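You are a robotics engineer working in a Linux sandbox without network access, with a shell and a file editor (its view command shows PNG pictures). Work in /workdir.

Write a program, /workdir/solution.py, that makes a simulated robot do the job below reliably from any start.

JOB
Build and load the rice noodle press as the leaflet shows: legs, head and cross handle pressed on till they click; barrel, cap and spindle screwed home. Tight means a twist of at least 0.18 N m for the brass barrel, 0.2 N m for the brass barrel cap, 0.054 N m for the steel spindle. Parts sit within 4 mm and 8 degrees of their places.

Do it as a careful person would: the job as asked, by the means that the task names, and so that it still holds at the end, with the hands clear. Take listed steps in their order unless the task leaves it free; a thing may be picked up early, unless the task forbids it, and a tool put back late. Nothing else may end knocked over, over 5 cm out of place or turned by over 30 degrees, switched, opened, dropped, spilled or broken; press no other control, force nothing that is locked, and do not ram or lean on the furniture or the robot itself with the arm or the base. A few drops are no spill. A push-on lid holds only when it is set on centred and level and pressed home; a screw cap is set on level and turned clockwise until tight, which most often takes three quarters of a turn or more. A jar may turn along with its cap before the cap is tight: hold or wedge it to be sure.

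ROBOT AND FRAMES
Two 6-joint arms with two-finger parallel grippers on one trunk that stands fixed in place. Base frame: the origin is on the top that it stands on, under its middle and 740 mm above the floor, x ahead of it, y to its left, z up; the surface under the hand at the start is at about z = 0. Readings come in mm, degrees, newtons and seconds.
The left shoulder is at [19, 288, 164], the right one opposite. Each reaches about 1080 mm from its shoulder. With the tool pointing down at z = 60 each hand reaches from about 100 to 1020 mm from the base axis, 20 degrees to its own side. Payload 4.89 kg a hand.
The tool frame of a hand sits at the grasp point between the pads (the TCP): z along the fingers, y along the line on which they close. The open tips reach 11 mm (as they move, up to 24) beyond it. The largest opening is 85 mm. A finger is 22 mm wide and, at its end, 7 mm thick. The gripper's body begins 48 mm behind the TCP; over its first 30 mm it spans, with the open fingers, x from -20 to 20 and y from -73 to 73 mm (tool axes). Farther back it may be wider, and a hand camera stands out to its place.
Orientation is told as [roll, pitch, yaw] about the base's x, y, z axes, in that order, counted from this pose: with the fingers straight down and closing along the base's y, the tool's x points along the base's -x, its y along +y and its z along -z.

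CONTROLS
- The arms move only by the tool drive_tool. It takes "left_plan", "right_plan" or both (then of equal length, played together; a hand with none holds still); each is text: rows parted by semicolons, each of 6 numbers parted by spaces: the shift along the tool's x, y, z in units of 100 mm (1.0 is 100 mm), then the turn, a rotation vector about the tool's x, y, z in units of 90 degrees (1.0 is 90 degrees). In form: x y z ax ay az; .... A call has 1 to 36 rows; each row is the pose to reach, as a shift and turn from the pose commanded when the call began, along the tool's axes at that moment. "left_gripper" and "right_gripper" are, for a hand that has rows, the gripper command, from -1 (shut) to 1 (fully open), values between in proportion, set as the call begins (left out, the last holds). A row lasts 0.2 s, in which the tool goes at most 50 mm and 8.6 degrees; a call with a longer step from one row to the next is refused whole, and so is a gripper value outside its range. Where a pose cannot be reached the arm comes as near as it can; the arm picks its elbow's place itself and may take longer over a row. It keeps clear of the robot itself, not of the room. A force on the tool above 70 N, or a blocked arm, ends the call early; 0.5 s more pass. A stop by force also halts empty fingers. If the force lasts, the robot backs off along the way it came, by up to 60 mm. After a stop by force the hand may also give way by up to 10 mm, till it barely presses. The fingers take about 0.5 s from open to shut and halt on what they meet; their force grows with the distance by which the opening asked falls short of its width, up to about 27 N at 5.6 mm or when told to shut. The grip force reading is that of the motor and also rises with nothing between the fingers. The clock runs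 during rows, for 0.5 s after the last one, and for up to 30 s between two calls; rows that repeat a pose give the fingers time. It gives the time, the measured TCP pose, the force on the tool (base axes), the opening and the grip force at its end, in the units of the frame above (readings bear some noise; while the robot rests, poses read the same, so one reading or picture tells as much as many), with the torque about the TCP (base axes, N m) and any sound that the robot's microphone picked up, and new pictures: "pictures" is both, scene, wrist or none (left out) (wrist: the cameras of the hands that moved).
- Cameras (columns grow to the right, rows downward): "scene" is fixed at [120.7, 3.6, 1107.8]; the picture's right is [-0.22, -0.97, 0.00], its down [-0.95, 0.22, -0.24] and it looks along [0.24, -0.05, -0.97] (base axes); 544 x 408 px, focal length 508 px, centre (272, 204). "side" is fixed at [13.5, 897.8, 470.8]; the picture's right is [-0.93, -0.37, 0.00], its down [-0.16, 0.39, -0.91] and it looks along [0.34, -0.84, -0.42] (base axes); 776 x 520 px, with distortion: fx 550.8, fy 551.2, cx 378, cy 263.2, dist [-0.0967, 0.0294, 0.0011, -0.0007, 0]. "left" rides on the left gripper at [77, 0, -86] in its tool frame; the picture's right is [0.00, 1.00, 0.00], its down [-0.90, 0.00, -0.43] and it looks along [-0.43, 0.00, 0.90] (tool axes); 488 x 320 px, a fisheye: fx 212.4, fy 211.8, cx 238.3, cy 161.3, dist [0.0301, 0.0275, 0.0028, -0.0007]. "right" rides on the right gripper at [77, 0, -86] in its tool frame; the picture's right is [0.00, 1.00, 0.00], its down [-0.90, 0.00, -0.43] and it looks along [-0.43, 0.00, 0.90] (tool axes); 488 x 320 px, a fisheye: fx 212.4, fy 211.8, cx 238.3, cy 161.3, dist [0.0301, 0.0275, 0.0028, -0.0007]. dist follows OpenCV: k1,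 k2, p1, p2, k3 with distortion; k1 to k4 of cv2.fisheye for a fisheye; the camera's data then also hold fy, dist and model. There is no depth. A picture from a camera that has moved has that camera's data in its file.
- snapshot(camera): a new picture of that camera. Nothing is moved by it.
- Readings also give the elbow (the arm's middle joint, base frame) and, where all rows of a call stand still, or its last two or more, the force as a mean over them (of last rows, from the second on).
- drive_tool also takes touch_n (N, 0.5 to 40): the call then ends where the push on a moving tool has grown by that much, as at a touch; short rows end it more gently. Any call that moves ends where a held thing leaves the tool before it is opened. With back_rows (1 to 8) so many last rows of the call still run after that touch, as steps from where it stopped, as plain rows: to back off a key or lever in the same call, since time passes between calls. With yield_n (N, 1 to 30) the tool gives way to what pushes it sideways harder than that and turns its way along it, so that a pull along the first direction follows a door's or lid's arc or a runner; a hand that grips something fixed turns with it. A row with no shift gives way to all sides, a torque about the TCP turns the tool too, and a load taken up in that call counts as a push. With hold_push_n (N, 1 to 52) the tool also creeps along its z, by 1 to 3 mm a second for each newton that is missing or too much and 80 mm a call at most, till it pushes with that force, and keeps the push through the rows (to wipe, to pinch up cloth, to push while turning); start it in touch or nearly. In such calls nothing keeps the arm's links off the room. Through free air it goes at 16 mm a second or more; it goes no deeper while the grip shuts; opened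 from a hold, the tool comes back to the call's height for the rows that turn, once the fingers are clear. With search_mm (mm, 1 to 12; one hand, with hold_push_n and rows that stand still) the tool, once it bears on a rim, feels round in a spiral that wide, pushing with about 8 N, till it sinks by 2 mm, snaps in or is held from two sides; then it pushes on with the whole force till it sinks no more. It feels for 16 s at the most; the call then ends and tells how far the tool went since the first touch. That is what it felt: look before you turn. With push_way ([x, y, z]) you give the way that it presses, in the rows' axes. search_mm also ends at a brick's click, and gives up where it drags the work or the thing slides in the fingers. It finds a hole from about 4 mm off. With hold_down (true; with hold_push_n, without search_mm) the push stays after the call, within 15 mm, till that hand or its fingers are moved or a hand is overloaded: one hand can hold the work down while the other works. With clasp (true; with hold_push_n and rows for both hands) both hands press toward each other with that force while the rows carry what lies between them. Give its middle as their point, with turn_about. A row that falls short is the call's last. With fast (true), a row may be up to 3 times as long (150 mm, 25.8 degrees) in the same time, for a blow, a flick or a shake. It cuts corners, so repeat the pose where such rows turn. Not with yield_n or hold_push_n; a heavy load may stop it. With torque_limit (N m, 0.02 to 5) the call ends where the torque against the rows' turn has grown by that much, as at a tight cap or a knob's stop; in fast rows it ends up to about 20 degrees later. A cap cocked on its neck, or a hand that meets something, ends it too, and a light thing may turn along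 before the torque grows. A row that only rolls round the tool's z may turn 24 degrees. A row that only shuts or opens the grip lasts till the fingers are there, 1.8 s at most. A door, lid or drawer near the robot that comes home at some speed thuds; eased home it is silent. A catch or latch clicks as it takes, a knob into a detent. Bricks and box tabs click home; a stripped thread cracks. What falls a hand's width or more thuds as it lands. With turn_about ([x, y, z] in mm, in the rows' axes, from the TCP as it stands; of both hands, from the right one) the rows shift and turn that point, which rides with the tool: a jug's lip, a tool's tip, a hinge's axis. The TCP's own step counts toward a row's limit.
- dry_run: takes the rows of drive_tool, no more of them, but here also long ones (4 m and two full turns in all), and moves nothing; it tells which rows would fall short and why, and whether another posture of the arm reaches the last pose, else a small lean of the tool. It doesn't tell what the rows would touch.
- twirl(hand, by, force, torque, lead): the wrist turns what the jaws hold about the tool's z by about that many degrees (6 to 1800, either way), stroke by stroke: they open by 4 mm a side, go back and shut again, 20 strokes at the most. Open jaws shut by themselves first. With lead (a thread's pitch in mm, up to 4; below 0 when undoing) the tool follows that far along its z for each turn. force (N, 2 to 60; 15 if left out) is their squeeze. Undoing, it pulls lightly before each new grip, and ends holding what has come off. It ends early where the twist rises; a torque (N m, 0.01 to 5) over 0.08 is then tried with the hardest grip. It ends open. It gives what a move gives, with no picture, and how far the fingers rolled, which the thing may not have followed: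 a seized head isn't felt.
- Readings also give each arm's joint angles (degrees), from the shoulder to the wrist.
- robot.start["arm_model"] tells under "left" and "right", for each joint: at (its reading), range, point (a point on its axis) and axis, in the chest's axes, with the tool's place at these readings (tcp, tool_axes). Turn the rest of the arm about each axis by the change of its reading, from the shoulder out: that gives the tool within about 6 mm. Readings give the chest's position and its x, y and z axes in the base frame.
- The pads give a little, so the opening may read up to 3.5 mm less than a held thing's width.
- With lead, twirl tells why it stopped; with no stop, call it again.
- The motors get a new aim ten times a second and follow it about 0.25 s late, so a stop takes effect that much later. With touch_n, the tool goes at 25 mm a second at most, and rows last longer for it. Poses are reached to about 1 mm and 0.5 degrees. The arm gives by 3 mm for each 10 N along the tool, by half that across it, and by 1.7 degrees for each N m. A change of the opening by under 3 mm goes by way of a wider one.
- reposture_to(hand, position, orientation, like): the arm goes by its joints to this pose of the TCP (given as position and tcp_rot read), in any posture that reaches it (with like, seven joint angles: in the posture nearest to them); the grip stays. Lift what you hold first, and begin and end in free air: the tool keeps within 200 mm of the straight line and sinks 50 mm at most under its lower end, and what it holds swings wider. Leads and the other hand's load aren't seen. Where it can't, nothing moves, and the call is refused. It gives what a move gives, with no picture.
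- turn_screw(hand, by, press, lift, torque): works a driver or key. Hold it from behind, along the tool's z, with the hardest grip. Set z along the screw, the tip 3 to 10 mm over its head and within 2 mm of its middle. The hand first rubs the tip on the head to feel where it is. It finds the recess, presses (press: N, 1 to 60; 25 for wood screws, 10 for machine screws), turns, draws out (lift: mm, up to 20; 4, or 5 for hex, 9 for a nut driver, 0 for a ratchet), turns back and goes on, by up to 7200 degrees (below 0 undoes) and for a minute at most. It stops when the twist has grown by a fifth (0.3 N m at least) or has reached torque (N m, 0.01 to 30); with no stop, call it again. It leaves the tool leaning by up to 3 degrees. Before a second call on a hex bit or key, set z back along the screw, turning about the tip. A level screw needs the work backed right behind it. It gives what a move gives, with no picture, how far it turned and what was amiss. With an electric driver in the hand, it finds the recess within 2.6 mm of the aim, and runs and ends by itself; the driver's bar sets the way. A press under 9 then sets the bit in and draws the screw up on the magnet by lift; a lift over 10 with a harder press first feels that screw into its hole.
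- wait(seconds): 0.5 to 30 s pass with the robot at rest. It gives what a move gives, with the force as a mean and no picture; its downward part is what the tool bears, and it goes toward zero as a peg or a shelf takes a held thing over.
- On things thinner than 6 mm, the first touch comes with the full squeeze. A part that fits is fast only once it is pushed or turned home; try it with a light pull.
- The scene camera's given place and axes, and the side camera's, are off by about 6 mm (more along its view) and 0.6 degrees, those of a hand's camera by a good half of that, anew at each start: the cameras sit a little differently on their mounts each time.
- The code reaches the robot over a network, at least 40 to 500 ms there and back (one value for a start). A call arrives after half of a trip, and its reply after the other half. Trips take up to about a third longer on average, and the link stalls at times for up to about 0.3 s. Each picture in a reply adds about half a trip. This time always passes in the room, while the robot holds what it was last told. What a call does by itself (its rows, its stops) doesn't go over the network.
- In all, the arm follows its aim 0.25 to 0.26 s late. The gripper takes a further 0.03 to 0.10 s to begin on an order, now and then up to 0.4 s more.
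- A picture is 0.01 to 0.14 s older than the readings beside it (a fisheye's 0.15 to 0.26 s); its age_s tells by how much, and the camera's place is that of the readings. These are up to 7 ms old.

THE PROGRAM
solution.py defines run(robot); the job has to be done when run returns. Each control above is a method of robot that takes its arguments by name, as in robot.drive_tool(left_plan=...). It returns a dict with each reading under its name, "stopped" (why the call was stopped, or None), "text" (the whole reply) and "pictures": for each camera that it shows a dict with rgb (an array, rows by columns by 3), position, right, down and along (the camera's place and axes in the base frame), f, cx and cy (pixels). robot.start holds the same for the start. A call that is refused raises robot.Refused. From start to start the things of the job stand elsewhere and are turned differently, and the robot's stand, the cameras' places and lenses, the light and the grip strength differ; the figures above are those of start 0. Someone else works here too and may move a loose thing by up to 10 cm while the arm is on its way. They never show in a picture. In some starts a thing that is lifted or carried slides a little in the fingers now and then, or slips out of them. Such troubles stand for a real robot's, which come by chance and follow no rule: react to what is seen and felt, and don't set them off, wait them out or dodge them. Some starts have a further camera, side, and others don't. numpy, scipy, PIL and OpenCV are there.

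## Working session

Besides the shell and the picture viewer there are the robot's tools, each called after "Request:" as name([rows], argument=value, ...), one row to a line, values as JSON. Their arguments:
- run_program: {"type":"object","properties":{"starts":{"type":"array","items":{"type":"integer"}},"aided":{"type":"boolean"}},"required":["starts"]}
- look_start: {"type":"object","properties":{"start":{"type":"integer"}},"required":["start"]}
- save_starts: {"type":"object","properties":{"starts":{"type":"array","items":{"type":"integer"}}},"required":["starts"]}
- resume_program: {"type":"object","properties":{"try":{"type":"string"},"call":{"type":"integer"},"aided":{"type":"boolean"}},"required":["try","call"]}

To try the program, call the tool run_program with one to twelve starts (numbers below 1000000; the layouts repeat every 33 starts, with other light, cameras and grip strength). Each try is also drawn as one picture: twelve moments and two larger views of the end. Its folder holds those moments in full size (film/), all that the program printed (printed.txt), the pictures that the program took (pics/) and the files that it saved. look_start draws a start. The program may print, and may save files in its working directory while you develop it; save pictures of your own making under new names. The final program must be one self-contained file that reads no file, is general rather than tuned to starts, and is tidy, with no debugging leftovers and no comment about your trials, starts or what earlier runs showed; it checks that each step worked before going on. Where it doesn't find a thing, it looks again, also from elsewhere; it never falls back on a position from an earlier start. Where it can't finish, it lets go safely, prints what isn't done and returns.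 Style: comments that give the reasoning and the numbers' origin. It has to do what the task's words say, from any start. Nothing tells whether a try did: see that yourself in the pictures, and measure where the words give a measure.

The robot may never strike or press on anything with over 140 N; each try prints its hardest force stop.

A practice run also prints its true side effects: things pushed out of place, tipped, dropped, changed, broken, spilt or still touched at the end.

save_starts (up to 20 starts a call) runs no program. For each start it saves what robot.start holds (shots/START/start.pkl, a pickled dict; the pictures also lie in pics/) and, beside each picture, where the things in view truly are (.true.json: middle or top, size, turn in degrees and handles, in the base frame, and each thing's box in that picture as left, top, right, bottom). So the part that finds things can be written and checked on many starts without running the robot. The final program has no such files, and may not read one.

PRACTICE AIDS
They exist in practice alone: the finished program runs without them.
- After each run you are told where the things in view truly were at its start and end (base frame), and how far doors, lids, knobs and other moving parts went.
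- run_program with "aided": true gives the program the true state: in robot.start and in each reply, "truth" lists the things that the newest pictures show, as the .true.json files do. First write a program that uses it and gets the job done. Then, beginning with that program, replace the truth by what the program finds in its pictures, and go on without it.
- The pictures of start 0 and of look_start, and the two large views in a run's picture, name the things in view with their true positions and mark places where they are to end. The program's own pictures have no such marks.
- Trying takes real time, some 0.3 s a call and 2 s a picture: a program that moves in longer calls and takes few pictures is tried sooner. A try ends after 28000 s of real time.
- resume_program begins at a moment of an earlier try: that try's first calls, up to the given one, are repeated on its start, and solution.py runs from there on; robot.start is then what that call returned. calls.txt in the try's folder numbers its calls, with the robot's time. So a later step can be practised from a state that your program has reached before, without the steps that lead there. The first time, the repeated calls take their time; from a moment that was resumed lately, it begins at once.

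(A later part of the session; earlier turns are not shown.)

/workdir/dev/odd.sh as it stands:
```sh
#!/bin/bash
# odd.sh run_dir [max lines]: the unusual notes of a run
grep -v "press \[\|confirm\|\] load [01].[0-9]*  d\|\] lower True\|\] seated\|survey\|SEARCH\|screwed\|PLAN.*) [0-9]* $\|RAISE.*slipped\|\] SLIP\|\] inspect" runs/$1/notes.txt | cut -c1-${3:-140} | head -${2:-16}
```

Request:
run_program(starts=[164,165,166,167,168,169,170,171,172,173,174,175], aided=true)

```text
start 164: the program ran to its end; ended at 1219 s after 601 calls; force stops 0; side effects: none; picture: runs/042_start164/film.png
truly, at the start (base frame, mm): noodle press base middle [313.0, 22.0, 11.0], turned -84.0 degrees; noodle dish middle [181.0, 219.0, 16.0], turned -179.0 degrees; pierced brass disc middle [238.0, -150.0, 23.0], turned -90.0 degrees; rice dough roll middle [195.0, -408.0, 17.0], turned 86.0 degrees; wooden piston middle [299.0, -171.0, 25.0], turned 176.0 degrees; steel leg middle [428.0, 355.0, 50.0], turned -92.0 degrees; steel leg middle [425.0, 285.0, 50.0], turned -92.0 degrees; steel leg middle [423.0, 215.0, 50.0], turned -92.0 degrees; three-armed press head middle [234.0, 430.0, 24.0], turned 177.0 degrees; brass barrel middle [149.0, -85.0, 34.0], turned 113.0 degrees; brass barrel cap middle [417.0, -361.0, 23.0], turned 56.0 degrees; steel spindle middle [472.0, -289.0, 32.0], turned -134.0 degrees; cross handle middle [323.0, -295.0, 27.0], turned -90.0 degrees; noodle press leaflet middle [623.0, 72.0, 133.0], turned -89.0 degrees; press barrel board middle [328.0, -240.0, 17.0], turned -90.0 degrees; press frame board middle [336.0, 308.0, 12.0], turned -92.0 degrees
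truly, at the end (base frame, mm): noodle press base middle [313.0, 22.0, 11.0], turned -84.0 degrees; noodle dish middle [314.0, 23.0, 19.0], turned -144.0 degrees; pierced brass disc middle [314.0, 22.0, 83.0], turned -88.0 degrees; rice dough roll middle [315.0, 21.0, 103.0], turned -44.0 degrees; wooden piston middle [314.0, 23.0, 133.0], turned 180.0 degrees; steel leg middle [284.0, -44.0, 47.0], turned -127.0 degrees; steel leg middle [271.0, 81.0, 47.0], turned -108.0 degrees; steel leg middle [385.0, 29.0, 47.0], turned -92.0 degrees; three-armed press head middle [306.0, 6.0, 85.0], turned 155.0 degrees; brass barrel middle [313.0, 22.0, 120.0], turned 99.0 degrees; brass barrel cap middle [313.0, 22.0, 156.0], turned 75.0 degrees; steel spindle middle [313.0, 22.0, 179.0], turned 161.0 degrees; cross handle middle [313.0, 22.0, 209.0], turned -84.0 degrees

start 165: the program ran to its end; ended at 595 s after 268 calls; force stops 0; side effects: none; picture: runs/042_start165/film.png
truly, at the start (base frame, mm): noodle press base middle [320.0, 9.0, 11.0], turned -93.0 degrees; noodle dish middle [230.0, 187.0, 21.0], turned -143.0 degrees; pierced brass disc middle [238.0, -150.0, 23.0], turned -90.0 degrees; rice dough roll middle [428.0, -364.0, 29.0], turned -73.0 degrees; wooden piston middle [168.0, -163.0, 13.0], turned 172.0 degrees; steel leg middle [413.0, 332.0, 50.0], turned -89.0 degrees; steel leg middle [414.0, 262.0, 50.0], turned -89.0 degrees; steel leg middle [414.0, 192.0, 50.0], turned -89.0 degrees; three-armed press head middle [270.0, 386.0, 24.0], turned -118.0 degrees; brass barrel middle [422.0, -219.0, 46.0], turned 165.0 degrees; brass barrel cap middle [246.0, -234.0, 23.0], turned -135.0 degrees; steel spindle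 middle [393.0, -126.0, 44.0], turned 117.0 degrees; cross handle middle [323.0, -295.0, 27.0], turned -90.0 degrees; noodle press leaflet middle [601.0, 88.0, 133.0], turned -92.0 degrees; press barrel board middle [328.0, -240.0, 17.0], turned -90.0 degrees; press frame board middle [323.0, 281.0, 12.0], turned -89.0 degrees
truly, at the end (base frame, mm): noodle press base middle [319.0, 9.0, 11.0], turned -93.0 degrees; noodle dish middle [284.0, 104.0, 38.0], turned -175.0 degrees; pierced brass disc middle [238.0, -150.0, 23.0], turned -90.0 degrees; rice dough roll middle [428.0, -364.0, 29.0], turned -73.0 degrees; wooden piston middle [168.0, -163.0, 13.0], turned 172.0 degrees; steel leg middle [280.0, -52.0, 47.0], turned -138.0 degrees; steel leg middle [286.0, 73.0, 47.0], turned -107.0 degrees; steel leg middle [391.0, 5.0, 47.0], turned -108.0 degrees; three-armed press head middle [270.0, 386.0, 24.0], turned -118.0 degrees; brass barrel middle [422.0, -219.0, 46.0], turned 165.0 degrees; brass barrel cap middle [246.0, -234.0, 23.0], turned -135.0 degrees; steel spindle middle [393.0, -126.0, 44.0], turned 117.0 degrees; cross handle middle [323.0, -295.0, 27.0], turned -90.0 degrees
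truly, parts that move: brown carton right bottom flap turns from 90 (shut) to 0 (open) degrees: -0 at the start, -0 to -0 on the way, -0 at the end; brown carton right wall turns from 90 (shut) to 0 (open) degrees: 2 at the start, 2 to 2 on the way, 2 at the end
Not done: the dish is nowhere to be seen. Not yet in the press: dish, head, disc, barrel, dough, piston, cap, spindle, handle.

start 166: the program ran to its end; ended at 1794 s after 781 calls; force stops 0; side effects: none; picture: runs/042_start166/film.png
truly, at the start (base frame, mm): noodle press base middle [312.0, -130.0, 11.0], turned -81.0 degrees; noodle dish middle [333.0, 71.0, 21.0], turned -54.0 degrees; pierced brass disc middle [238.0, -300.0, 23.0], turned -90.0 degrees; rice dough roll middle [179.0, -369.0, 17.0], turned -176.0 degrees; wooden piston middle [189.0, -481.0, 21.0], turned 35.0 degrees; steel leg middle [427.0, 215.0, 50.0], turned -91.0 degrees; steel leg middle [426.0, 145.0, 50.0], turned -91.0 degrees; steel leg middle [425.0, 75.0, 50.0], turned -91.0 degrees; three-armed press head middle [170.0, 89.0, 17.0], turned -173.0 degrees; brass barrel middle [392.0, -502.0, 46.0], turned 102.0 degrees; brass barrel cap middle [412.0, -337.0, 23.0], turned -115.0 degrees; steel spindle middle [464.0, -506.0, 32.0], turned -32.0 degrees; cross handle middle [323.0, -445.0, 27.0], turned -90.0 degrees; noodle press leaflet middle [614.0, -111.0, 133.0], turned -92.0 degrees; press barrel board middle [328.0, -390.0, 17.0], turned -90.0 degrees; press frame board middle [336.0, 166.0, 12.0], turned -91.0 degrees
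truly, at the end (base frame, mm): noodle press base middle [311.0, -129.0, 11.0], turned -81.0 degrees; noodle dish middle [311.0, -128.0, 19.0], turned -61.0 degrees; pierced brass disc middle [312.0, -129.0, 83.0], turned -101.0 degrees; rice dough roll middle [312.0, -129.0, 103.0], turned 142.0 degrees; wooden piston middle [312.0, -128.0, 133.0], turned 47.0 degrees; steel leg middle [285.0, -196.0, 47.0], turned -93.0 degrees; steel leg middle [266.0, -73.0, 47.0], turned -105.0 degrees; steel leg middle [382.0, -118.0, 47.0], turned -172.0 degrees; three-armed press head middle [305.0, -146.0, 85.0], turned 159.0 degrees; brass barrel middle [311.0, -129.0, 120.0], turned 137.0 degrees; brass barrel cap middle [311.0, -129.0, 156.0], turned -92.0 degrees; steel spindle middle [506.0, -719.0, 8.0], turned -26.0 degrees; cross handle middle [323.0, -445.0, 27.0], turned -90.0 degrees; press frame board middle [336.0, 166.0, 12.0], turned -91.0 degrees; noodle press leaflet middle [614.0, -111.0, 133.0], turned -92.0 degrees
Not done: out of dev time. Not yet in the press: spindle, handle.

start 167: the program ran to its end; ended at 1011 s after 467 calls; force stops 0; side effects: np dough on the floor; picture: runs/042_start167/film.png
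truly, at the start (base frame, mm): noodle press base middle [301.0, 37.0, 11.0], turned -92.0 degrees; noodle dish middle [207.0, 272.0, 20.0], turned 136.0 degrees; pierced brass disc middle [241.0, -160.0, 23.0], turned -88.0 degrees; rice dough roll middle [174.0, -353.0, 17.0], turned 84.0 degrees; wooden piston middle [416.0, -333.0, 25.0], turned 21.0 degrees; steel leg middle [427.0, 368.0, 50.0], turned -88.0 degrees; steel leg middle [429.0, 298.0, 50.0], turned -88.0 degrees; steel leg middle [432.0, 228.0, 50.0], turned -88.0 degrees; three-armed press head middle [258.0, 454.0, 24.0], turned -33.0 degrees; brass barrel middle [148.0, -178.0, 34.0], turned -122.0 degrees; brass barrel cap middle [259.0, -243.0, 23.0], turned -150.0 degrees; steel spindle middle [468.0, -67.0, 32.0], turned 51.0 degrees; cross handle middle [332.0, -302.0, 27.0], turned -88.0 degrees; noodle press leaflet middle [637.0, 37.0, 133.0], turned -84.0 degrees; press barrel board middle [335.0, -246.0, 17.0], turned -88.0 degrees
truly, at the end (base frame, mm): noodle press base middle [301.0, 38.0, 11.0], turned -92.0 degrees; noodle dish middle [300.0, 39.0, 19.0], turned -149.0 degrees; pierced brass disc middle [301.0, 37.0, 83.0], turned -81.0 degrees; rice dough roll middle [-772.0, 232.0, -721.0], turned -32.0 degrees; wooden piston middle [416.0, -333.0, 25.0], turned 21.0 degrees; steel leg middle [264.0, -24.0, 47.0], turned 119.0 degrees; steel leg middle [267.0, 101.0, 47.0], turned -108.0 degrees; steel leg middle [373.0, 36.0, 47.0], turned -106.0 degrees; three-armed press head middle [319.0, 37.0, 85.0], turned -92.0 degrees; brass barrel middle [301.0, 38.0, 120.0], turned 146.0 degrees; brass barrel cap middle [259.0, -243.0, 23.0], turned -150.0 degrees; steel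 spindle middle [468.0, -67.0, 32.0], turned 51.0 degrees; cross handle middle [332.0, -302.0, 27.0], turned -92.0 degrees
truly, parts that move: brown carton back wall turns from 90 (shut) to 0 (open) degrees: 178 at the start, 178 to 178 on the way, 178 at the end; brown carton right bottom flap turns from 90 (shut) to 0 (open) degrees: -0 at the start, -0 to -0 on the way, -0 at the end
Not done: the dough is nowhere to be seen. Not yet in the press: dough, piston, cap, spindle, handle.

start 168: the program ran to its end; ended at 834 s after 374 calls; force stops 0; side effects: np barrel is still touched; picture: runs/042_start168/film.png
truly, at the start (base frame, mm): noodle press base middle [245.0, 78.0, 11.0], turned -83.0 degrees; noodle dish middle [179.0, 287.0, 21.0], turned -118.0 degrees; pierced brass disc middle [189.0, -96.0, 23.0], turned -95.0 degrees; rice dough roll middle [331.0, -321.0, 29.0], turned 55.0 degrees; wooden piston middle [159.0, -324.0, 21.0], turned 3.0 degrees; steel leg middle [360.0, 414.0, 50.0], turned -95.0 degrees; steel leg middle [354.0, 344.0, 50.0], turned -95.0 degrees; steel leg middle [347.0, 274.0, 50.0], turned -95.0 degrees; three-armed press head middle [230.0, 455.0, 24.0], turned 33.0 degrees; brass barrel middle [373.0, -171.0, 46.0], turned 88.0 degrees; brass barrel cap middle [166.0, -218.0, 23.0], turned -126.0 degrees; steel spindle middle [418.0, -23.0, 32.0], turned -5.0 degrees; cross handle middle [261.0, -248.0, 27.0], turned -95.0 degrees; noodle press leaflet middle [569.0, 51.0, 133.0], turned -89.0 degrees; press barrel board middle [271.0, -193.0, 17.0], turned -95.0 degrees; press frame board middle [266.0, 372.0, 12.0], turned -95.0 degrees
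truly, at the end (base frame, mm): noodle press base middle [244.0, 80.0, 11.0], turned -83.0 degrees; noodle dish middle [245.0, 81.0, 19.0], turned -94.0 degrees; pierced brass disc middle [243.0, 81.0, 84.0], turned -82.0 degrees; rice dough roll middle [243.0, 84.0, 104.0], turned 75.0 degrees; wooden piston middle [243.0, 83.0, 134.0], turned 6.0 degrees; steel leg middle [216.0, 14.0, 48.0], turned -162.0 degrees; steel leg middle [200.0, 137.0, 47.0], turned -141.0 degrees; steel leg middle [315.0, 90.0, 48.0], turned -112.0 degrees; three-armed press head middle [233.0, 95.0, 85.0], turned 38.0 degrees; brass barrel middle [244.0, 82.0, 121.0], turned 94.0 degrees; brass barrel cap middle [417.0, -95.0, 30.0], turned 99.0 degrees; steel spindle middle [418.0, -23.0, 32.0], turned -5.0 degrees; cross handle middle [261.0, -248.0, 27.0], turned -95.0 degrees; press barrel board middle [271.0, -193.0, 17.0], turned -95.0 degrees; noodle press leaflet middle [576.0, 52.0, 133.0], turned -88.0 degrees; press frame board middle [266.0, 372.0, 12.0], turned -95.0 degrees
Not done: the cap could not be picked up. Not yet in the press: cap, spindle, handle.

start 169: the program ran to its end; ended at 1567 s after 747 calls; force stops 0; side effects: none; picture: runs/042_start169/film.png
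truly, at the start (base frame, mm): noodle press base middle [317.0, 46.0, 11.0], turned -89.0 degrees; noodle dish middle [207.0, 218.0, 21.0], turned 111.0 degrees; pierced brass disc middle [238.0, -150.0, 23.0], turned -90.0 degrees; rice dough roll middle [207.0, -207.0, 29.0], turned -178.0 degrees; wooden piston middle [500.0, -236.0, 13.0], turned -86.0 degrees; steel leg middle [418.0, 360.0, 50.0], turned -90.0 degrees; steel leg middle [418.0, 290.0, 50.0], turned -90.0 degrees; steel leg middle [418.0, 220.0, 50.0], turned -90.0 degrees; three-armed press head middle [297.0, 443.0, 24.0], turned -93.0 degrees; brass barrel middle [409.0, -365.0, 46.0], turned 131.0 degrees; brass barrel cap middle [151.0, -312.0, 11.0], turned -57.0 degrees; steel spindle middle [477.0, -140.0, 32.0], turned -24.0 degrees; cross handle middle [323.0, -295.0, 27.0], turned -90.0 degrees; noodle press leaflet middle [604.0, 140.0, 133.0], turned -97.0 degrees; press barrel board middle [328.0, -240.0, 17.0], turned -90.0 degrees; press frame board middle [328.0, 310.0, 12.0], turned -90.0 degrees
truly, at the end (base frame, mm): noodle press base middle [317.0, 46.0, 11.0], turned -89.0 degrees; noodle dish middle [317.0, 46.0, 19.0], turned 97.0 degrees; pierced brass disc middle [316.0, 47.0, 83.0], turned -90.0 degrees; rice dough roll middle [318.0, 46.0, 103.0], turned -174.0 degrees; wooden piston middle [318.0, 46.0, 133.0], turned -84.0 degrees; steel leg middle [282.0, -17.0, 47.0], turned -128.0 degrees; steel leg middle [281.0, 108.0, 47.0], turned -115.0 degrees; steel leg middle [389.0, 47.0, 47.0], turned -95.0 degrees; three-armed press head middle [335.0, 46.0, 85.0], turned -90.0 degrees; brass barrel middle [317.0, 46.0, 120.0], turned 145.0 degrees; brass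 barrel cap middle [317.0, 46.0, 156.0], turned 123.0 degrees; steel spindle middle [317.0, 46.0, 179.0], turned -14.0 degrees; cross handle middle [317.0, 46.0, 209.0], turned 32.0 degrees

start 170: the program ran to its end; ended at 1523 s after 629 calls; force stops 0; side effects: none; picture: runs/042_start170/film.png
truly, at the start (base frame, mm): noodle press base middle [337.0, 11.0, 11.0], turned -94.0 degrees; noodle dish middle [224.0, 237.0, 19.0], turned 142.0 degrees; pierced brass disc middle [237.0, -189.0, 23.0], turned -81.0 degrees; rice dough roll middle [214.0, -425.0, 17.0], turned -106.0 degrees; wooden piston middle [421.0, -152.0, 25.0], turned -24.0 degrees; steel leg middle [450.0, 382.0, 50.0], turned -89.0 degrees; steel leg middle [452.0, 312.0, 50.0], turned -89.0 degrees; steel leg middle [454.0, 242.0, 50.0], turned -89.0 degrees; three-armed press head middle [232.0, 459.0, 24.0], turned 118.0 degrees; brass barrel middle [507.0, -281.0, 34.0], turned 115.0 degrees; brass barrel cap middle [345.0, -427.0, 11.0], turned 103.0 degrees; steel spindle middle [147.0, -149.0, 32.0], turned 80.0 degrees; cross handle middle [344.0, -318.0, 27.0], turned -81.0 degrees; noodle press leaflet middle [648.0, 19.0, 133.0], turned -88.0 degrees; press barrel board middle [340.0, -263.0, 17.0], turned -81.0 degrees; press frame board middle [362.0, 330.0, 12.0], turned -89.0 degrees
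truly, at the end (base frame, mm): noodle press base middle [337.0, 12.0, 11.0], turned -94.0 degrees; noodle dish middle [336.0, 13.0, 19.0], turned -155.0 degrees; pierced brass disc middle [338.0, 12.0, 83.0], turned -84.0 degrees; rice dough roll middle [334.0, 13.0, 103.0], turned -111.0 degrees; wooden piston middle [336.0, 12.0, 133.0], turned -12.0 degrees; steel leg middle [296.0, -47.0, 47.0], turned -132.0 degrees; steel leg middle [305.0, 77.0, 47.0], turned -109.0 degrees; steel leg middle [408.0, 6.0, 47.0], turned -106.0 degrees; three-armed press head middle [326.0, -3.0, 85.0], turned 145.0 degrees; brass barrel middle [337.0, 12.0, 120.0], turned 153.0 degrees; brass barrel cap middle [337.0, 12.0, 156.0], turned -158.0 degrees; steel spindle middle [337.0, 12.0, 179.0], turned 93.0 degrees; cross handle middle [337.0, 12.0, 209.0], turned -94.0 degrees

start 171: the program ran to its end; ended at 1327 s after 673 calls; force stops 0; side effects: none; picture: runs/042_start171/film.png
truly, at the start (base frame, mm): noodle press base middle [347.0, 20.0, 11.0], turned -88.0 degrees; noodle dish middle [220.0, 227.0, 21.0], turned 21.0 degrees; pierced brass disc middle [252.0, -174.0, 23.0], turned -86.0 degrees; rice dough roll middle [502.0, -287.0, 17.0], turned 137.0 degrees; wooden piston middle [270.0, -271.0, 25.0], turned 88.0 degrees; steel leg middle [427.0, 357.0, 50.0], turned -88.0 degrees; steel leg middle [430.0, 287.0, 50.0], turned -88.0 degrees; steel leg middle [432.0, 217.0, 50.0], turned -88.0 degrees; three-armed press head middle [228.0, 406.0, 24.0], turned 89.0 degrees; brass barrel middle [338.0, -209.0, 46.0], turned 45.0 degrees; brass barrel cap middle [305.0, -429.0, 11.0], turned -57.0 degrees; steel spindle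 middle [210.0, -246.0, 32.0], turned 59.0 degrees; cross handle middle [346.0, -313.0, 27.0], turned -86.0 degrees; noodle press leaflet middle [636.0, 89.0, 133.0], turned -91.0 degrees; press barrel board middle [348.0, -258.0, 17.0], turned -86.0 degrees; press frame board middle [339.0, 304.0, 12.0], turned -88.0 degrees
truly, at the end (base frame, mm): noodle press base middle [347.0, 20.0, 11.0], turned -88.0 degrees; noodle dish middle [346.0, 20.0, 19.0], turned -4.0 degrees; rice dough roll middle [347.0, 18.0, 103.0], turned 134.0 degrees; wooden piston middle [348.0, 20.0, 133.0], turned 105.0 degrees; steel leg middle [314.0, -44.0, 47.0], turned -124.0 degrees; steel leg middle [309.0, 80.0, 47.0], turned -105.0 degrees; steel leg middle [419.0, 22.0, 47.0], turned -98.0 degrees; three-armed press head middle [365.0, 20.0, 85.0], turned -88.0 degrees; brass barrel middle [347.0, 20.0, 120.0], turned 102.0 degrees; brass barrel cap middle [347.0, 20.0, 156.0], turned -44.0 degrees; steel spindle middle [347.0, 20.0, 179.0], turned 179.0 degrees; cross handle middle [347.0, 20.0, 209.0], turned -87.0 degrees

start 172: the program ran to its end; ended at 1240 s after 594 calls; force stops 0; side effects: none; picture: runs/042_start172/film.png
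truly, at the start (base frame, mm): noodle press base middle [275.0, 28.0, 11.0], turned -97.0 degrees; noodle dish middle [90.0, 225.0, 9.0], turned -95.0 degrees; pierced brass disc middle [193.0, -171.0, 23.0], turned -83.0 degrees; rice dough roll middle [403.0, -224.0, 29.0], turned 148.0 degrees; wooden piston middle [257.0, -169.0, 25.0], turned 86.0 degrees; steel leg middle [375.0, 358.0, 50.0], turned -91.0 degrees; steel leg middle [374.0, 288.0, 50.0], turned -91.0 degrees; steel leg middle [373.0, 218.0, 50.0], turned -91.0 degrees; three-armed press head middle [278.0, 471.0, 24.0], turned 3.0 degrees; brass barrel middle [91.0, -302.0, 34.0], turned -92.0 degrees; brass barrel cap middle [100.0, -148.0, 11.0], turned -92.0 degrees; steel spindle middle [336.0, -263.0, 44.0], turned -7.0 degrees; cross handle middle [295.0, -304.0, 27.0], turned -83.0 degrees; noodle press leaflet middle [569.0, 27.0, 133.0], turned -88.0 degrees; press barrel board middle [293.0, -249.0, 17.0], turned -83.0 degrees
truly, at the end (base frame, mm): noodle press base middle [275.0, 28.0, 11.0], turned -97.0 degrees; noodle dish middle [274.0, 28.0, 19.0], turned -77.0 degrees; pierced brass disc middle [275.0, 27.0, 83.0], turned -88.0 degrees; rice dough roll middle [275.0, 28.0, 103.0], turned 150.0 degrees; wooden piston middle [274.0, 28.0, 133.0], turned 95.0 degrees; steel leg middle [346.0, 19.0, 47.0], turned -130.0 degrees; steel leg middle [231.0, -29.0, 47.0], turned -143.0 degrees; steel leg middle [247.0, 95.0, 47.0], turned -113.0 degrees; three-armed press head middle [268.0, 45.0, 85.0], turned 22.0 degrees; brass barrel middle [275.0, 28.0, 120.0], turned -56.0 degrees; brass barrel cap middle [275.0, 28.0, 156.0], turned -45.0 degrees; steel spindle middle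 [275.0, 28.0, 179.0], turned -6.0 degrees; cross handle middle [275.0, 28.0, 209.0], turned -96.0 degrees

start 173: the program ran to its end; ended at 1323 s after 623 calls; force stops 0; side effects: none; picture: runs/042_start173/film.png
truly, at the start (base frame, mm): noodle press base middle [304.0, 22.0, 11.0], turned -90.0 degrees; noodle dish middle [206.0, 186.0, 21.0], turned -174.0 degrees; pierced brass disc middle [212.0, -169.0, 23.0], turned -86.0 degrees; rice dough roll middle [500.0, -304.0, 17.0], turned -108.0 degrees; wooden piston middle [155.0, -295.0, 13.0], turned 17.0 degrees; steel leg middle [407.0, 339.0, 50.0], turned -90.0 degrees; steel leg middle [407.0, 269.0, 50.0], turned -90.0 degrees; steel leg middle [407.0, 199.0, 50.0], turned -90.0 degrees; three-armed press head middle [293.0, 368.0, 24.0], turned -63.0 degrees; brass barrel middle [221.0, -447.0, 25.0], turned -2.0 degrees; brass barrel cap middle [394.0, -169.0, 23.0], turned 17.0 degrees; steel spindle middle [444.0, -233.0, 32.0], turned 176.0 degrees; cross handle middle [307.0, -308.0, 27.0], turned -86.0 degrees; noodle press leaflet middle [612.0, 60.0, 133.0], turned -87.0 degrees; press barrel board middle [308.0, -252.0, 17.0], turned -86.0 degrees
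truly, at the end (base frame, mm): noodle press base middle [304.0, 22.0, 11.0], turned -90.0 degrees; noodle dish middle [305.0, 20.0, 19.0], turned -172.0 degrees; pierced brass disc middle [304.0, 21.0, 83.0], turned -79.0 degrees; rice dough roll middle [306.0, 20.0, 103.0], turned -81.0 degrees; wooden piston middle [304.0, 22.0, 133.0], turned 13.0 degrees; steel leg middle [269.0, -41.0, 47.0], turned -128.0 degrees; steel leg middle [268.0, 84.0, 47.0], turned -103.0 degrees; steel leg middle [376.0, 22.0, 47.0], turned -100.0 degrees; three-armed press head middle [322.0, 22.0, 85.0], turned -90.0 degrees; brass barrel middle [304.0, 22.0, 120.0], turned -156.0 degrees; brass barrel cap middle [304.0, 22.0, 156.0], turned 16.0 degrees; steel spindle middle [304.0, 22.0, 179.0], turned -169.0 degrees; cross handle middle [304.0, 22.0, 209.0], turned -89.0 degrees

start 174: the program ran to its end; ended at 1031 s after 530 calls; force stops 0; side effects: none; picture: runs/042_start174/film.png
truly, at the start (base frame, mm): noodle press base middle [299.0, 25.0, 11.0], turned -86.0 degrees; noodle dish middle [243.0, 217.0, 21.0], turned 123.0 degrees; pierced brass disc middle [240.0, -138.0, 23.0], turned -90.0 degrees; rice dough roll middle [340.0, -189.0, 29.0], turned 66.0 degrees; wooden piston middle [168.0, -250.0, 13.0], turned 53.0 degrees; steel leg middle [445.0, 373.0, 50.0], turned -87.0 degrees; steel leg middle [449.0, 303.0, 50.0], turned -87.0 degrees; steel leg middle [452.0, 233.0, 50.0], turned -87.0 degrees; three-armed press head middle [244.0, 405.0, 24.0], turned -127.0 degrees; brass barrel middle [148.0, -159.0, 34.0], turned 149.0 degrees; brass barrel cap middle [254.0, -310.0, 23.0], turned 113.0 degrees; steel spindle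 middle [170.0, -322.0, 32.0], turned -85.0 degrees; cross handle middle [324.0, -283.0, 27.0], turned -90.0 degrees; noodle press leaflet middle [646.0, -1.0, 133.0], turned -87.0 degrees; press frame board middle [358.0, 318.0, 12.0], turned -87.0 degrees; press barrel board middle [330.0, -228.0, 17.0], turned -90.0 degrees
truly, at the end (base frame, mm): noodle press base middle [299.0, 25.0, 11.0], turned -87.0 degrees; noodle dish middle [298.0, 25.0, 19.0], turned 113.0 degrees; pierced brass disc middle [300.0, 25.0, 83.0], turned -87.0 degrees; rice dough roll middle [300.0, 25.0, 103.0], turned 67.0 degrees; wooden piston middle [299.0, 26.0, 133.0], turned -154.0 degrees; steel leg middle [267.0, -39.0, 47.0], turned -128.0 degrees; steel leg middle [260.0, 85.0, 47.0], turned -100.0 degrees; steel leg middle [371.0, 29.0, 47.0], turned -82.0 degrees; three-armed press head middle [317.0, 26.0, 85.0], turned -87.0 degrees; brass barrel middle [299.0, 25.0, 120.0], turned 135.0 degrees; brass barrel cap middle [299.0, 25.0, 156.0], turned 111.0 degrees; steel spindle middle [299.0, 25.0, 179.0], turned -80.0 degrees; cross handle middle [299.0, 25.0, 209.0], turned -86.0 degrees

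start 175: the program ran to its end; ended at 1727 s after 723 calls; force stops 0; side effects: none; picture: runs/042_start175/film.png
truly, at the start (base frame, mm): noodle press base middle [323.0, 17.0, 11.0], turned -100.0 degrees; noodle dish middle [179.0, 275.0, 17.0], turned 170.0 degrees; pierced brass disc middle [238.0, -150.0, 23.0], turned -90.0 degrees; rice dough roll middle [317.0, -178.0, 29.0], turned 63.0 degrees; wooden piston middle [187.0, -251.0, 21.0], turned -38.0 degrees; steel leg middle [421.0, 356.0, 50.0], turned -93.0 degrees; steel leg middle [417.0, 286.0, 50.0], turned -93.0 degrees; steel leg middle [413.0, 216.0, 50.0], turned -93.0 degrees; three-armed press head middle [302.0, 431.0, 24.0], turned 56.0 degrees; brass barrel middle [449.0, -183.0, 46.0], turned 28.0 degrees; brass barrel cap middle [417.0, -337.0, 23.0], turned 91.0 degrees; steel spindle middle [208.0, -395.0, 32.0], turned 169.0 degrees; cross handle middle [323.0, -295.0, 27.0], turned -90.0 degrees; noodle press leaflet middle [645.0, 43.0, 133.0], turned -86.0 degrees; press barrel board middle [328.0, -240.0, 17.0], turned -90.0 degrees; press frame board middle [328.0, 311.0, 12.0], turned -93.0 degrees
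truly, at the end (base frame, mm): noodle press base middle [323.0, 17.0, 11.0], turned -100.0 degrees; noodle dish middle [322.0, 16.0, 19.0], turned -153.0 degrees; pierced brass disc middle [323.0, 16.0, 83.0], turned -90.0 degrees; rice dough roll middle [326.0, 17.0, 103.0], turned 34.0 degrees; wooden piston middle [324.0, 16.0, 133.0], turned -37.0 degrees; steel leg middle [394.0, 4.0, 47.0], turned -175.0 degrees; steel leg middle [276.0, -38.0, 47.0], turned -137.0 degrees; steel leg middle [299.0, 85.0, 47.0], turned -94.0 degrees; three-armed press head middle [317.0, 34.0, 85.0], turned 19.0 degrees; brass barrel middle [323.0, 17.0, 120.0], turned 29.0 degrees; brass barrel cap middle [323.0, 17.0, 156.0], turned 80.0 degrees; steel spindle middle [323.0, 17.0, 179.0], turned 169.0 degrees; cross handle middle [323.0, 17.0, 209.0], turned -161.0 degrees
truly, parts that move: brown carton right wall turns from 90 (shut) to 0 (open) degrees: 2 at the start, 2 to 2 on the way, 2 at the end
```

```bash
cd /workdir; grep -c DROPPED runs/042_start*/notes.txt | sed 's/.*start//; s/.notes.txt//' | tr '\n' ' '; for s in 168 167 165; do echo "== $s"; dev/odd.sh 042_start$s | cut -c1-190 | head -42; done
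```

```text
164:4 165:1 166:2 167:3 168:1 169:4 170:3 171:4 172:2 173:4 174:2 175:4 == 168
[0|0] TORTURE {'cap': (3, 0.8213439456980322), 'spindle': (3, 0.3970885862187069), 'handle': (3, 0.21340986214106022)}
[270|495] !! ['heard: thud']
[271|496] DROPPED cap [248.   80.3 209.8] base [246.   78.4   9.3]
[282|520] NOT SEATED cap err[-208.   184.3    0.3] tilt 1/180 calls 9 clicked 4
[291|540] found cap [ 458.3 -106.6    8.6] 0.65 tilt 177 err[ 2.3 -2.6 -2.4] tilt 177/180
[295|549] PLAN cap right ((8, 5), 165, 135, 0) 182 STAGE
[298|581] PLAN cap left ((8, 5), 345, -135, 0) 181 STAGE
[307|629] ASIDE cap
[317|646] found cap [ 360.5 -119.4   21.5] 0.52 tilt 179 err[-0.5 -1.4 -1.5] tilt 179/180
[321|653] PLAN cap right ((8, 5), 15, -120, 0) 153 STAGE
[330|706] ASIDE cap
[336|722] RAISE the right arm finds no free way
[337|722] RAISE the right arm finds no free way
[338|722] RAISE the right arm finds no free way
[339|722] RAISE the right arm finds no free way
[340|722] RAISE the right arm finds no free way
== 167
[0|0] TORTURE {'leg 3': (3, 0.8100198917489587), 'barrel': (3, 0.5446581571637142), 'dough': (3, 0.570172424465254), 'handle': (2, 0.9888366
[79|178] DROPPED leg 3 [271.6 -21.4 104.9] base [301.4  37.5   9.7]
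[90|201] NOT SEATED leg 3 err[-44.4 -33.4  16.1] tilt 1/94 calls 9 clicked 2
[94|208] found leg 3 [316.3  10.6  20.5] 0.94 tilt 93 err[ 0.3 -1.4  0.5] tilt 93/94
[98|216] PLAN leg 3 left ((42, 3), 90, 90, 0) 115 STAGE
[107|255] !! ['stopped in row 7 (left hand): the held thing left the tool; the commanded pose is now the measured one']
[118|277] NOT SEATED leg 3 err[ 24.9  -9.6 -10. ] tilt 93/93 calls 9 clicked 2
[122|283] found leg 3 [290.4  21.6  19.5] 0.95 tilt 93 err[ 0.4 -0.4 -0.5] tilt 93/93
[226|502] !! ['heard: thud']
[227|504] DROPPED barrel [268.7 -15.9 175.9] base [301.4  37.5   9.4]
[238|526] NOT SEATED barrel err[-95.3 122.1  -3.8] tilt 1/90 calls 9 clicked 4
[242|532] found barrel [ 364.9 -137.6   37.5] 0.86 tilt 89 err[ 0.9  0.4 -0.5] tilt 89/90
[252|550] RIBS [-0.34, -0.42, -0.17] [ 1.  -0.3 -0. ]
[341|737] !! ['heard: thud']
[342|738] DROPPED dough [ 239.7 -280.2  163.6] base [301.6  37.8   9.4]
[343|740] !! ['heard: thud, thud']
== 165
[0|0] TORTURE {'dish': (3, 0.4420628276353813), 'handle': (3, 0.3291539920222936)}
[103|203] DROPPED dish [310.2  25.3 112.7] base [319.8   8.7   9.8]
[118|254] NOT SEATED dish err[ 26.2 -78.7 -28.6] tilt 0/66 calls 13 clicked 3
[267|590] RAISE the dish is nowhere to be seen
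[268|595] END real 1158 cpu 103 rss 511 vm
```

View /workdir/runs/042_start168/film.png

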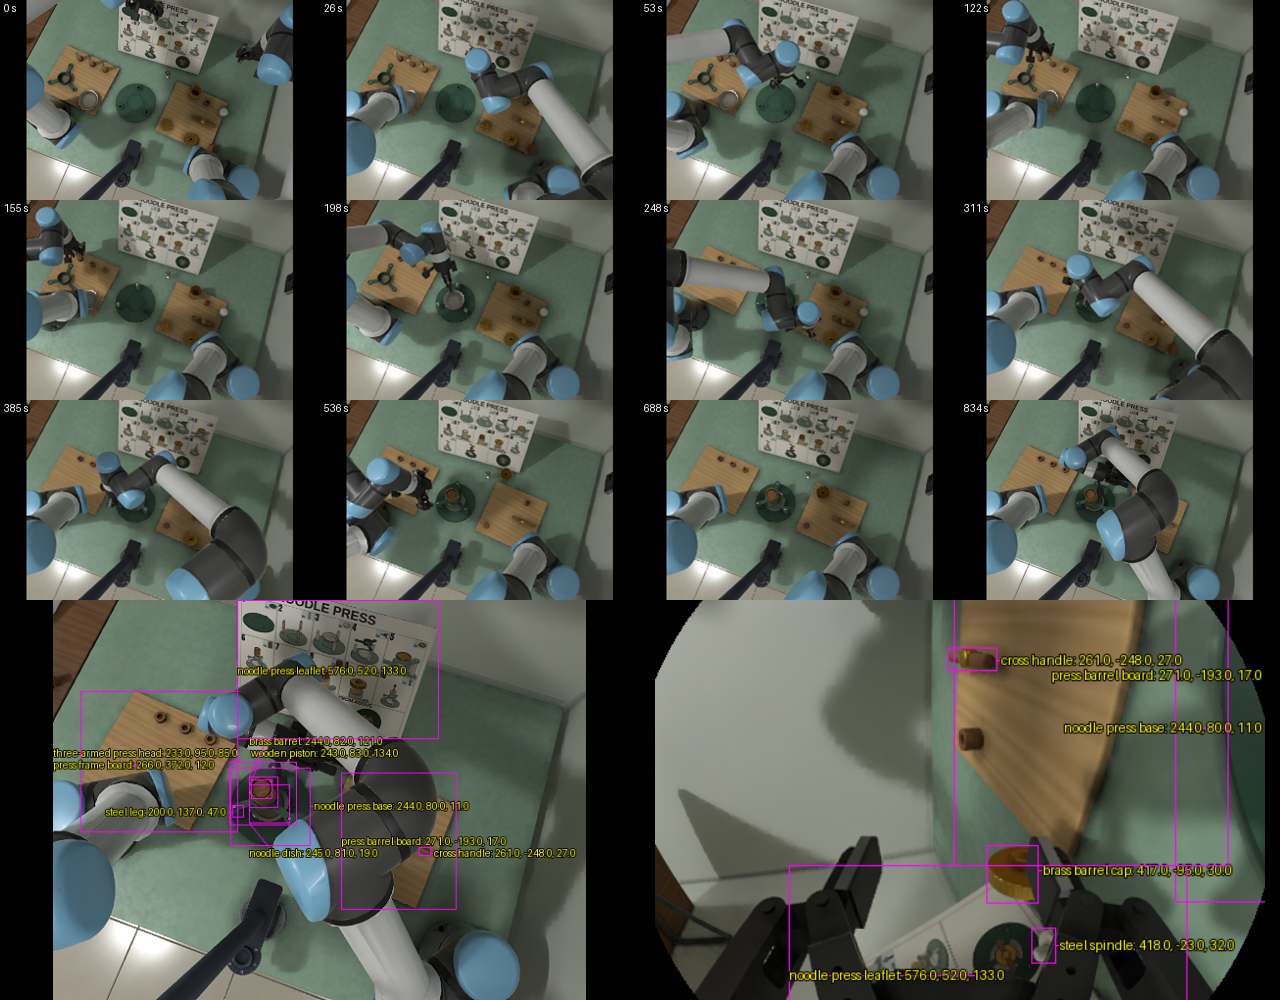

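```bash
cd /workdir && awk '/^#307 /{f=1} /^#339 /{f=0} f' runs/042_start168/log.txt | grep -v "snaps\|as_seen" | cut -c1-260; dev/odd.sh 042_start166 | cut -c1-150 | head -20
```

```text
#307 t=628.6 r3.4 drive left_plan=7r[0.496 0.00759 -0.494 0 0 0] | [446.6, -106.8, 113.3] [0.6, 45.0, -164.6] F[0.3, 0.1, -1.9] T0.0 w59.4 f24.3 
* [307|629] ASIDE cap
#308 t=632.5 r7.6 drive left_plan=15r[-0.783 -0.0156 -0.529 0.472 0.00877 -0.471] | [357.9, -128.5, 96.5] [1.1, 45.1, -104.2] F[0.2, -0.1, -1.2] T0.02 w59.4 f23.8 
* [309|632] load 0.54  d [-1.   0.1 -1. ] [-0.  -0.8 -0. ] err[-0.7 -1.6 -0.2] tilt 179/179
#310 t=634.7 r3.6 drive left_plan=7r[-0.31 -0.0061 0.328 0.0004 0.00834 0.0004] | [357.0, -126.8, 50.2] [1.0, 46.2, -104.3] F[-0.2, 0.6, -1.9] T-0.01 w59.4 f23.8 
#311 t=637.0 r3.8 drive touch_n=3 left_plan=12r[-0.158 -0.00242 0.153 0 0 0] | [357.9, -128.0, 35.7] [0.9, 46.2, -104.4] F[0.0, -0.2, 0.5] T0.02 w59.4 f23.8 ["stopped in row 9 (left hand): the force on the tool changed by as much as was asked; the commanded po
#312 t=637.9 r1.4 drive left_plan=1r[0 0 0 0 0 0] left_gripper=0.6423529411764706 | [357.9, -128.0, 35.6] [0.9, 46.2, -104.3] F[0.7, 0.2, 0.8] T0.01 w70.3 f0.0 
#313 t=640.3 r2.8 drive left_plan=9r[0 0 -0.7 0 0 0] | [343.6, -175.6, 83.8] [0.9, 46.2, -104.4] F[0.1, -0.3, -0.3] T0.03 w70.3 f0.1 
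* [313|640] SEARCH cap
#314 t=642.9 r3.1 drive left_plan=10r[0.926 0.121 -0.376 0.149 -0.34 -0.239] left_gripper=1.0 | [364.4, -143.1, 177.7] [0.0, 14.9, -80.1] F[0.1, -0.4, -0.7] T0.0 w85.0 f0.0 
#316 t=645.6 r3.0 drive left_plan=10r[0.734 0.197 0.289 0 -0.33 0.225] left_gripper=1.0 | [370.3, -63.7, 167.8] [0.0, -15.3, -99.9] F[-0.7, 0.3, -0.8] T0.01 w85.0 f0.0 
* [317|646] found cap [ 360.5 -119.4   21.5] 0.52 tilt 179 err[-0.5 -1.4 -1.5] tilt 179/180
#318 t=649.3 r3.9 drive left_plan=8r[-0.473 -0.0103 0.556 0.0291 0.165 0.221] left_gripper=1.0 | [358.6, -122.7, 127.0] [0.1, -0.2, -119.9] F[0.0, 0.7, 0.3] T-0.02 w85.0 f0.1 
#320 t=653.1 r3.8 drive left_plan=15r[0.0752 -0.245 0.0174 -0.116 -0.139 -0.883] left_gripper=1.0 | [341.2, -102.6, 124.4] [0.0, -15.1, -39.9] F[0.3, 0.5, -0.4] T-0.01 w85.0 f0.0 
* [321|653] inspect cap 0.54 tilt 178 err[-0.2 -1.1 -0.2] tilt 178/180
* [321|653] PLAN cap right ((8, 5), 15, -120, 0) 153 STAGE
#322 t=687.9 r28.4 drive left_plan=21r[2.43 3.53 -4.95 -0.0582 0.16 -0.442] | [290.3, 402.0, 537.7] [-0.3, 0.2, 0.2] F[0.6, 0.9, 0.3] T0.01 w85.0 f0.1 
#323 t=694.7 r7.6 drive right_plan=29r[-0.0264 3 4.69 0.892 0.124 -1.62] right_gripper=0.7835294117647058 | [290.8, -101.3, 69.9] [0.9, 57.5, 165.4] F[-0.8, -0.1, -0.2] T-0.02 w76.1 f0.1 
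* [324|695] confirm cap 0.48 moved 1.4 err[-0.7  0.2 -0.2] tilt 178/180
#325 t=696.7 r2.2 drive right_plan=5r[-0.00067 -0.0966 0.149 -0.079 0.00019 0.0506] | [306.5, -95.4, 62.1] [1.0, 57.8, 157.5] F[-0.1, 0.2, 0.5] T0.04 w76.1 f0.0 
#326 t=700.0 r3.9 drive touch_n=6 right_plan=12r[0 0 0.55 -0 0 0] | [348.7, -113.4, 32.9] [1.0, 57.7, 157.1] F[-0.7, -0.2, 0.2] T0.02 w76.1 f0.0 
#327 t=700.8 r1.0 drive right_plan=1r[0.00471 -0.00476 0.00434 0 0 0] | [349.8, -112.9, 32.8] [1.0, 57.7, 157.1] F[-0.2, -0.5, -0.4] T0.01 w76.1 f0.0 
#328 t=702.2 r2.2 drive right_plan=1r[0 0 0 0 0 0] right_gripper=-1.0 | [349.8, -112.9, 32.9] [1.0, 57.7, 157.1] F[-0.4, 0.5, 0.1] T0.04 w58.9 f23.8 
#329 t=703.8 r2.9 drive right_plan=5r[0.169 0.00137 -0.107 0 0 0] | [350.7, -113.9, 52.3] [1.0, 57.7, 157.1] F[-0.1, -0.5, -1.6] T0.0 w58.9 f24.2 
#330 t=705.7 r3.6 drive right_plan=7r[0.592 0.0048 -0.374 0 0 0] | [350.8, -113.2, 122.7] [1.0, 57.7, 157.1] F[0.4, 0.5, -1.3] T-0.01 w58.9 f23.3 
* [330|706] ASIDE cap
#331 t=712.5 r13.3 drive right_plan=29r[0.297 -0.0956 -0.145 -0.464 0.68 1.19] | [357.5, -105.7, 155.5] [-71.9, 1.6, -0.9] F[0.3, 0.2, -1.2] T0.01 w58.9 f24.3 
* [332|712] load 0.55  d [-0.8  0.  -1.2] [0.  3.2 0. ] err[ 1.2  1.4 -0.1] tilt 101/100
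#333 t=714.7 r3.9 drive right_plan=7r[0.00212 0.428 0.147 -4e-05 -0.0355 -4e-05] | [354.9, -106.2, 110.1] [-71.8, 0.4, 1.6] F[0.4, 0.2, 0.4] T-0.06 w58.9 f23.3 
#334 t=717.7 r5.2 drive touch_n=3 right_plan=12r[-0.00128 0.209 0.0678 0 0 0] | [356.0, -106.7, 88.0] [-71.9, 0.4, 1.6] F[0.0, -0.5, -2.4] T-0.02 w58.9 f23.4 
#335 t=719.1 r2.3 drive right_plan=1r[0 0 0 0 0 0] right_gripper=0.6423529411764706 | [356.0, -106.7, 88.0] [-71.8, 0.4, 1.6] F[0.1, 0.7, -0.3] T0.02 w70.5 f0.1 
#336 t=721.5 r4.2 drive right_plan=9r[0 0 -0.7 0 0 0] | [353.7, -41.1, 109.5] [-71.6, 0.5, 1.8] F[0.3, -2.8, 0.7] T0.15 w70.5 f0.0 ['heard: pop, pop, pop, pop']
* [336|722] SEARCH cap
* [336|722] RAISE the right arm finds no free way
* [337|722] RAISE the right arm finds no free way
* [338|722] RAISE the right arm finds no free way
[0|0] TORTURE {'leg 1': (3, 0.6671223663614109), 'dough': (3, 0.45044255241014186)}
[47|126] DROPPED leg 1 [ 387. -110.  104.] base [ 311.6 -129.5    9.9]
[58|149] NOT SEATED leg 1 err[-86. -21.  27.] tilt 0/90 calls 9 clicked 0
[62|156] found leg 1 [473.4 -89.1   8.4] 1.20 tilt 89 err[ 0.4 -0.1 -0.6] tilt 89/90
[162|364] !! ['stopped in row 7 (left hand): the held thing left the tool; the commanded pose is now the measured one']
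[167|372] found head [174.  110.4  15.5] 0.65 tilt 8 err[-0.1  0.4 -1.5] tilt 8/8
[200|461] !! ['stopped in row 7 (right hand): the held thing left the tool; the commanded pose is now the measured one']
[205|468] found disc [ 235.9 -298.8   23. ] 0.98 tilt 0 err[-0.1  1.2 -0. ] tilt 0/0
[333|738] !! ['heard: thud']
[334|740] DROPPED dough [ 298.3 -224.6  190. ] base [ 311.7 -128.9    9.1]
[339|749] found dough [ 413.4 -221.6   18.5] 1.24 tilt 89 err[ 0.4  0.4 -0.5] tilt 89/90
[465|998] !! ['stopped in row 7 (right hand): the held thing left the tool; the commanded pose is now the measured one']
[474|1014] found spindle [ 506.8 -720.3    7.2] 0.65 tilt 82 err[ 0.8 -1.3 -0.8] tilt 82/85
[478|1024] SHOVE spindle
[508|1088] SHOVE spindle
[508|1088] RAISE the spindle can't be got at where it is
```

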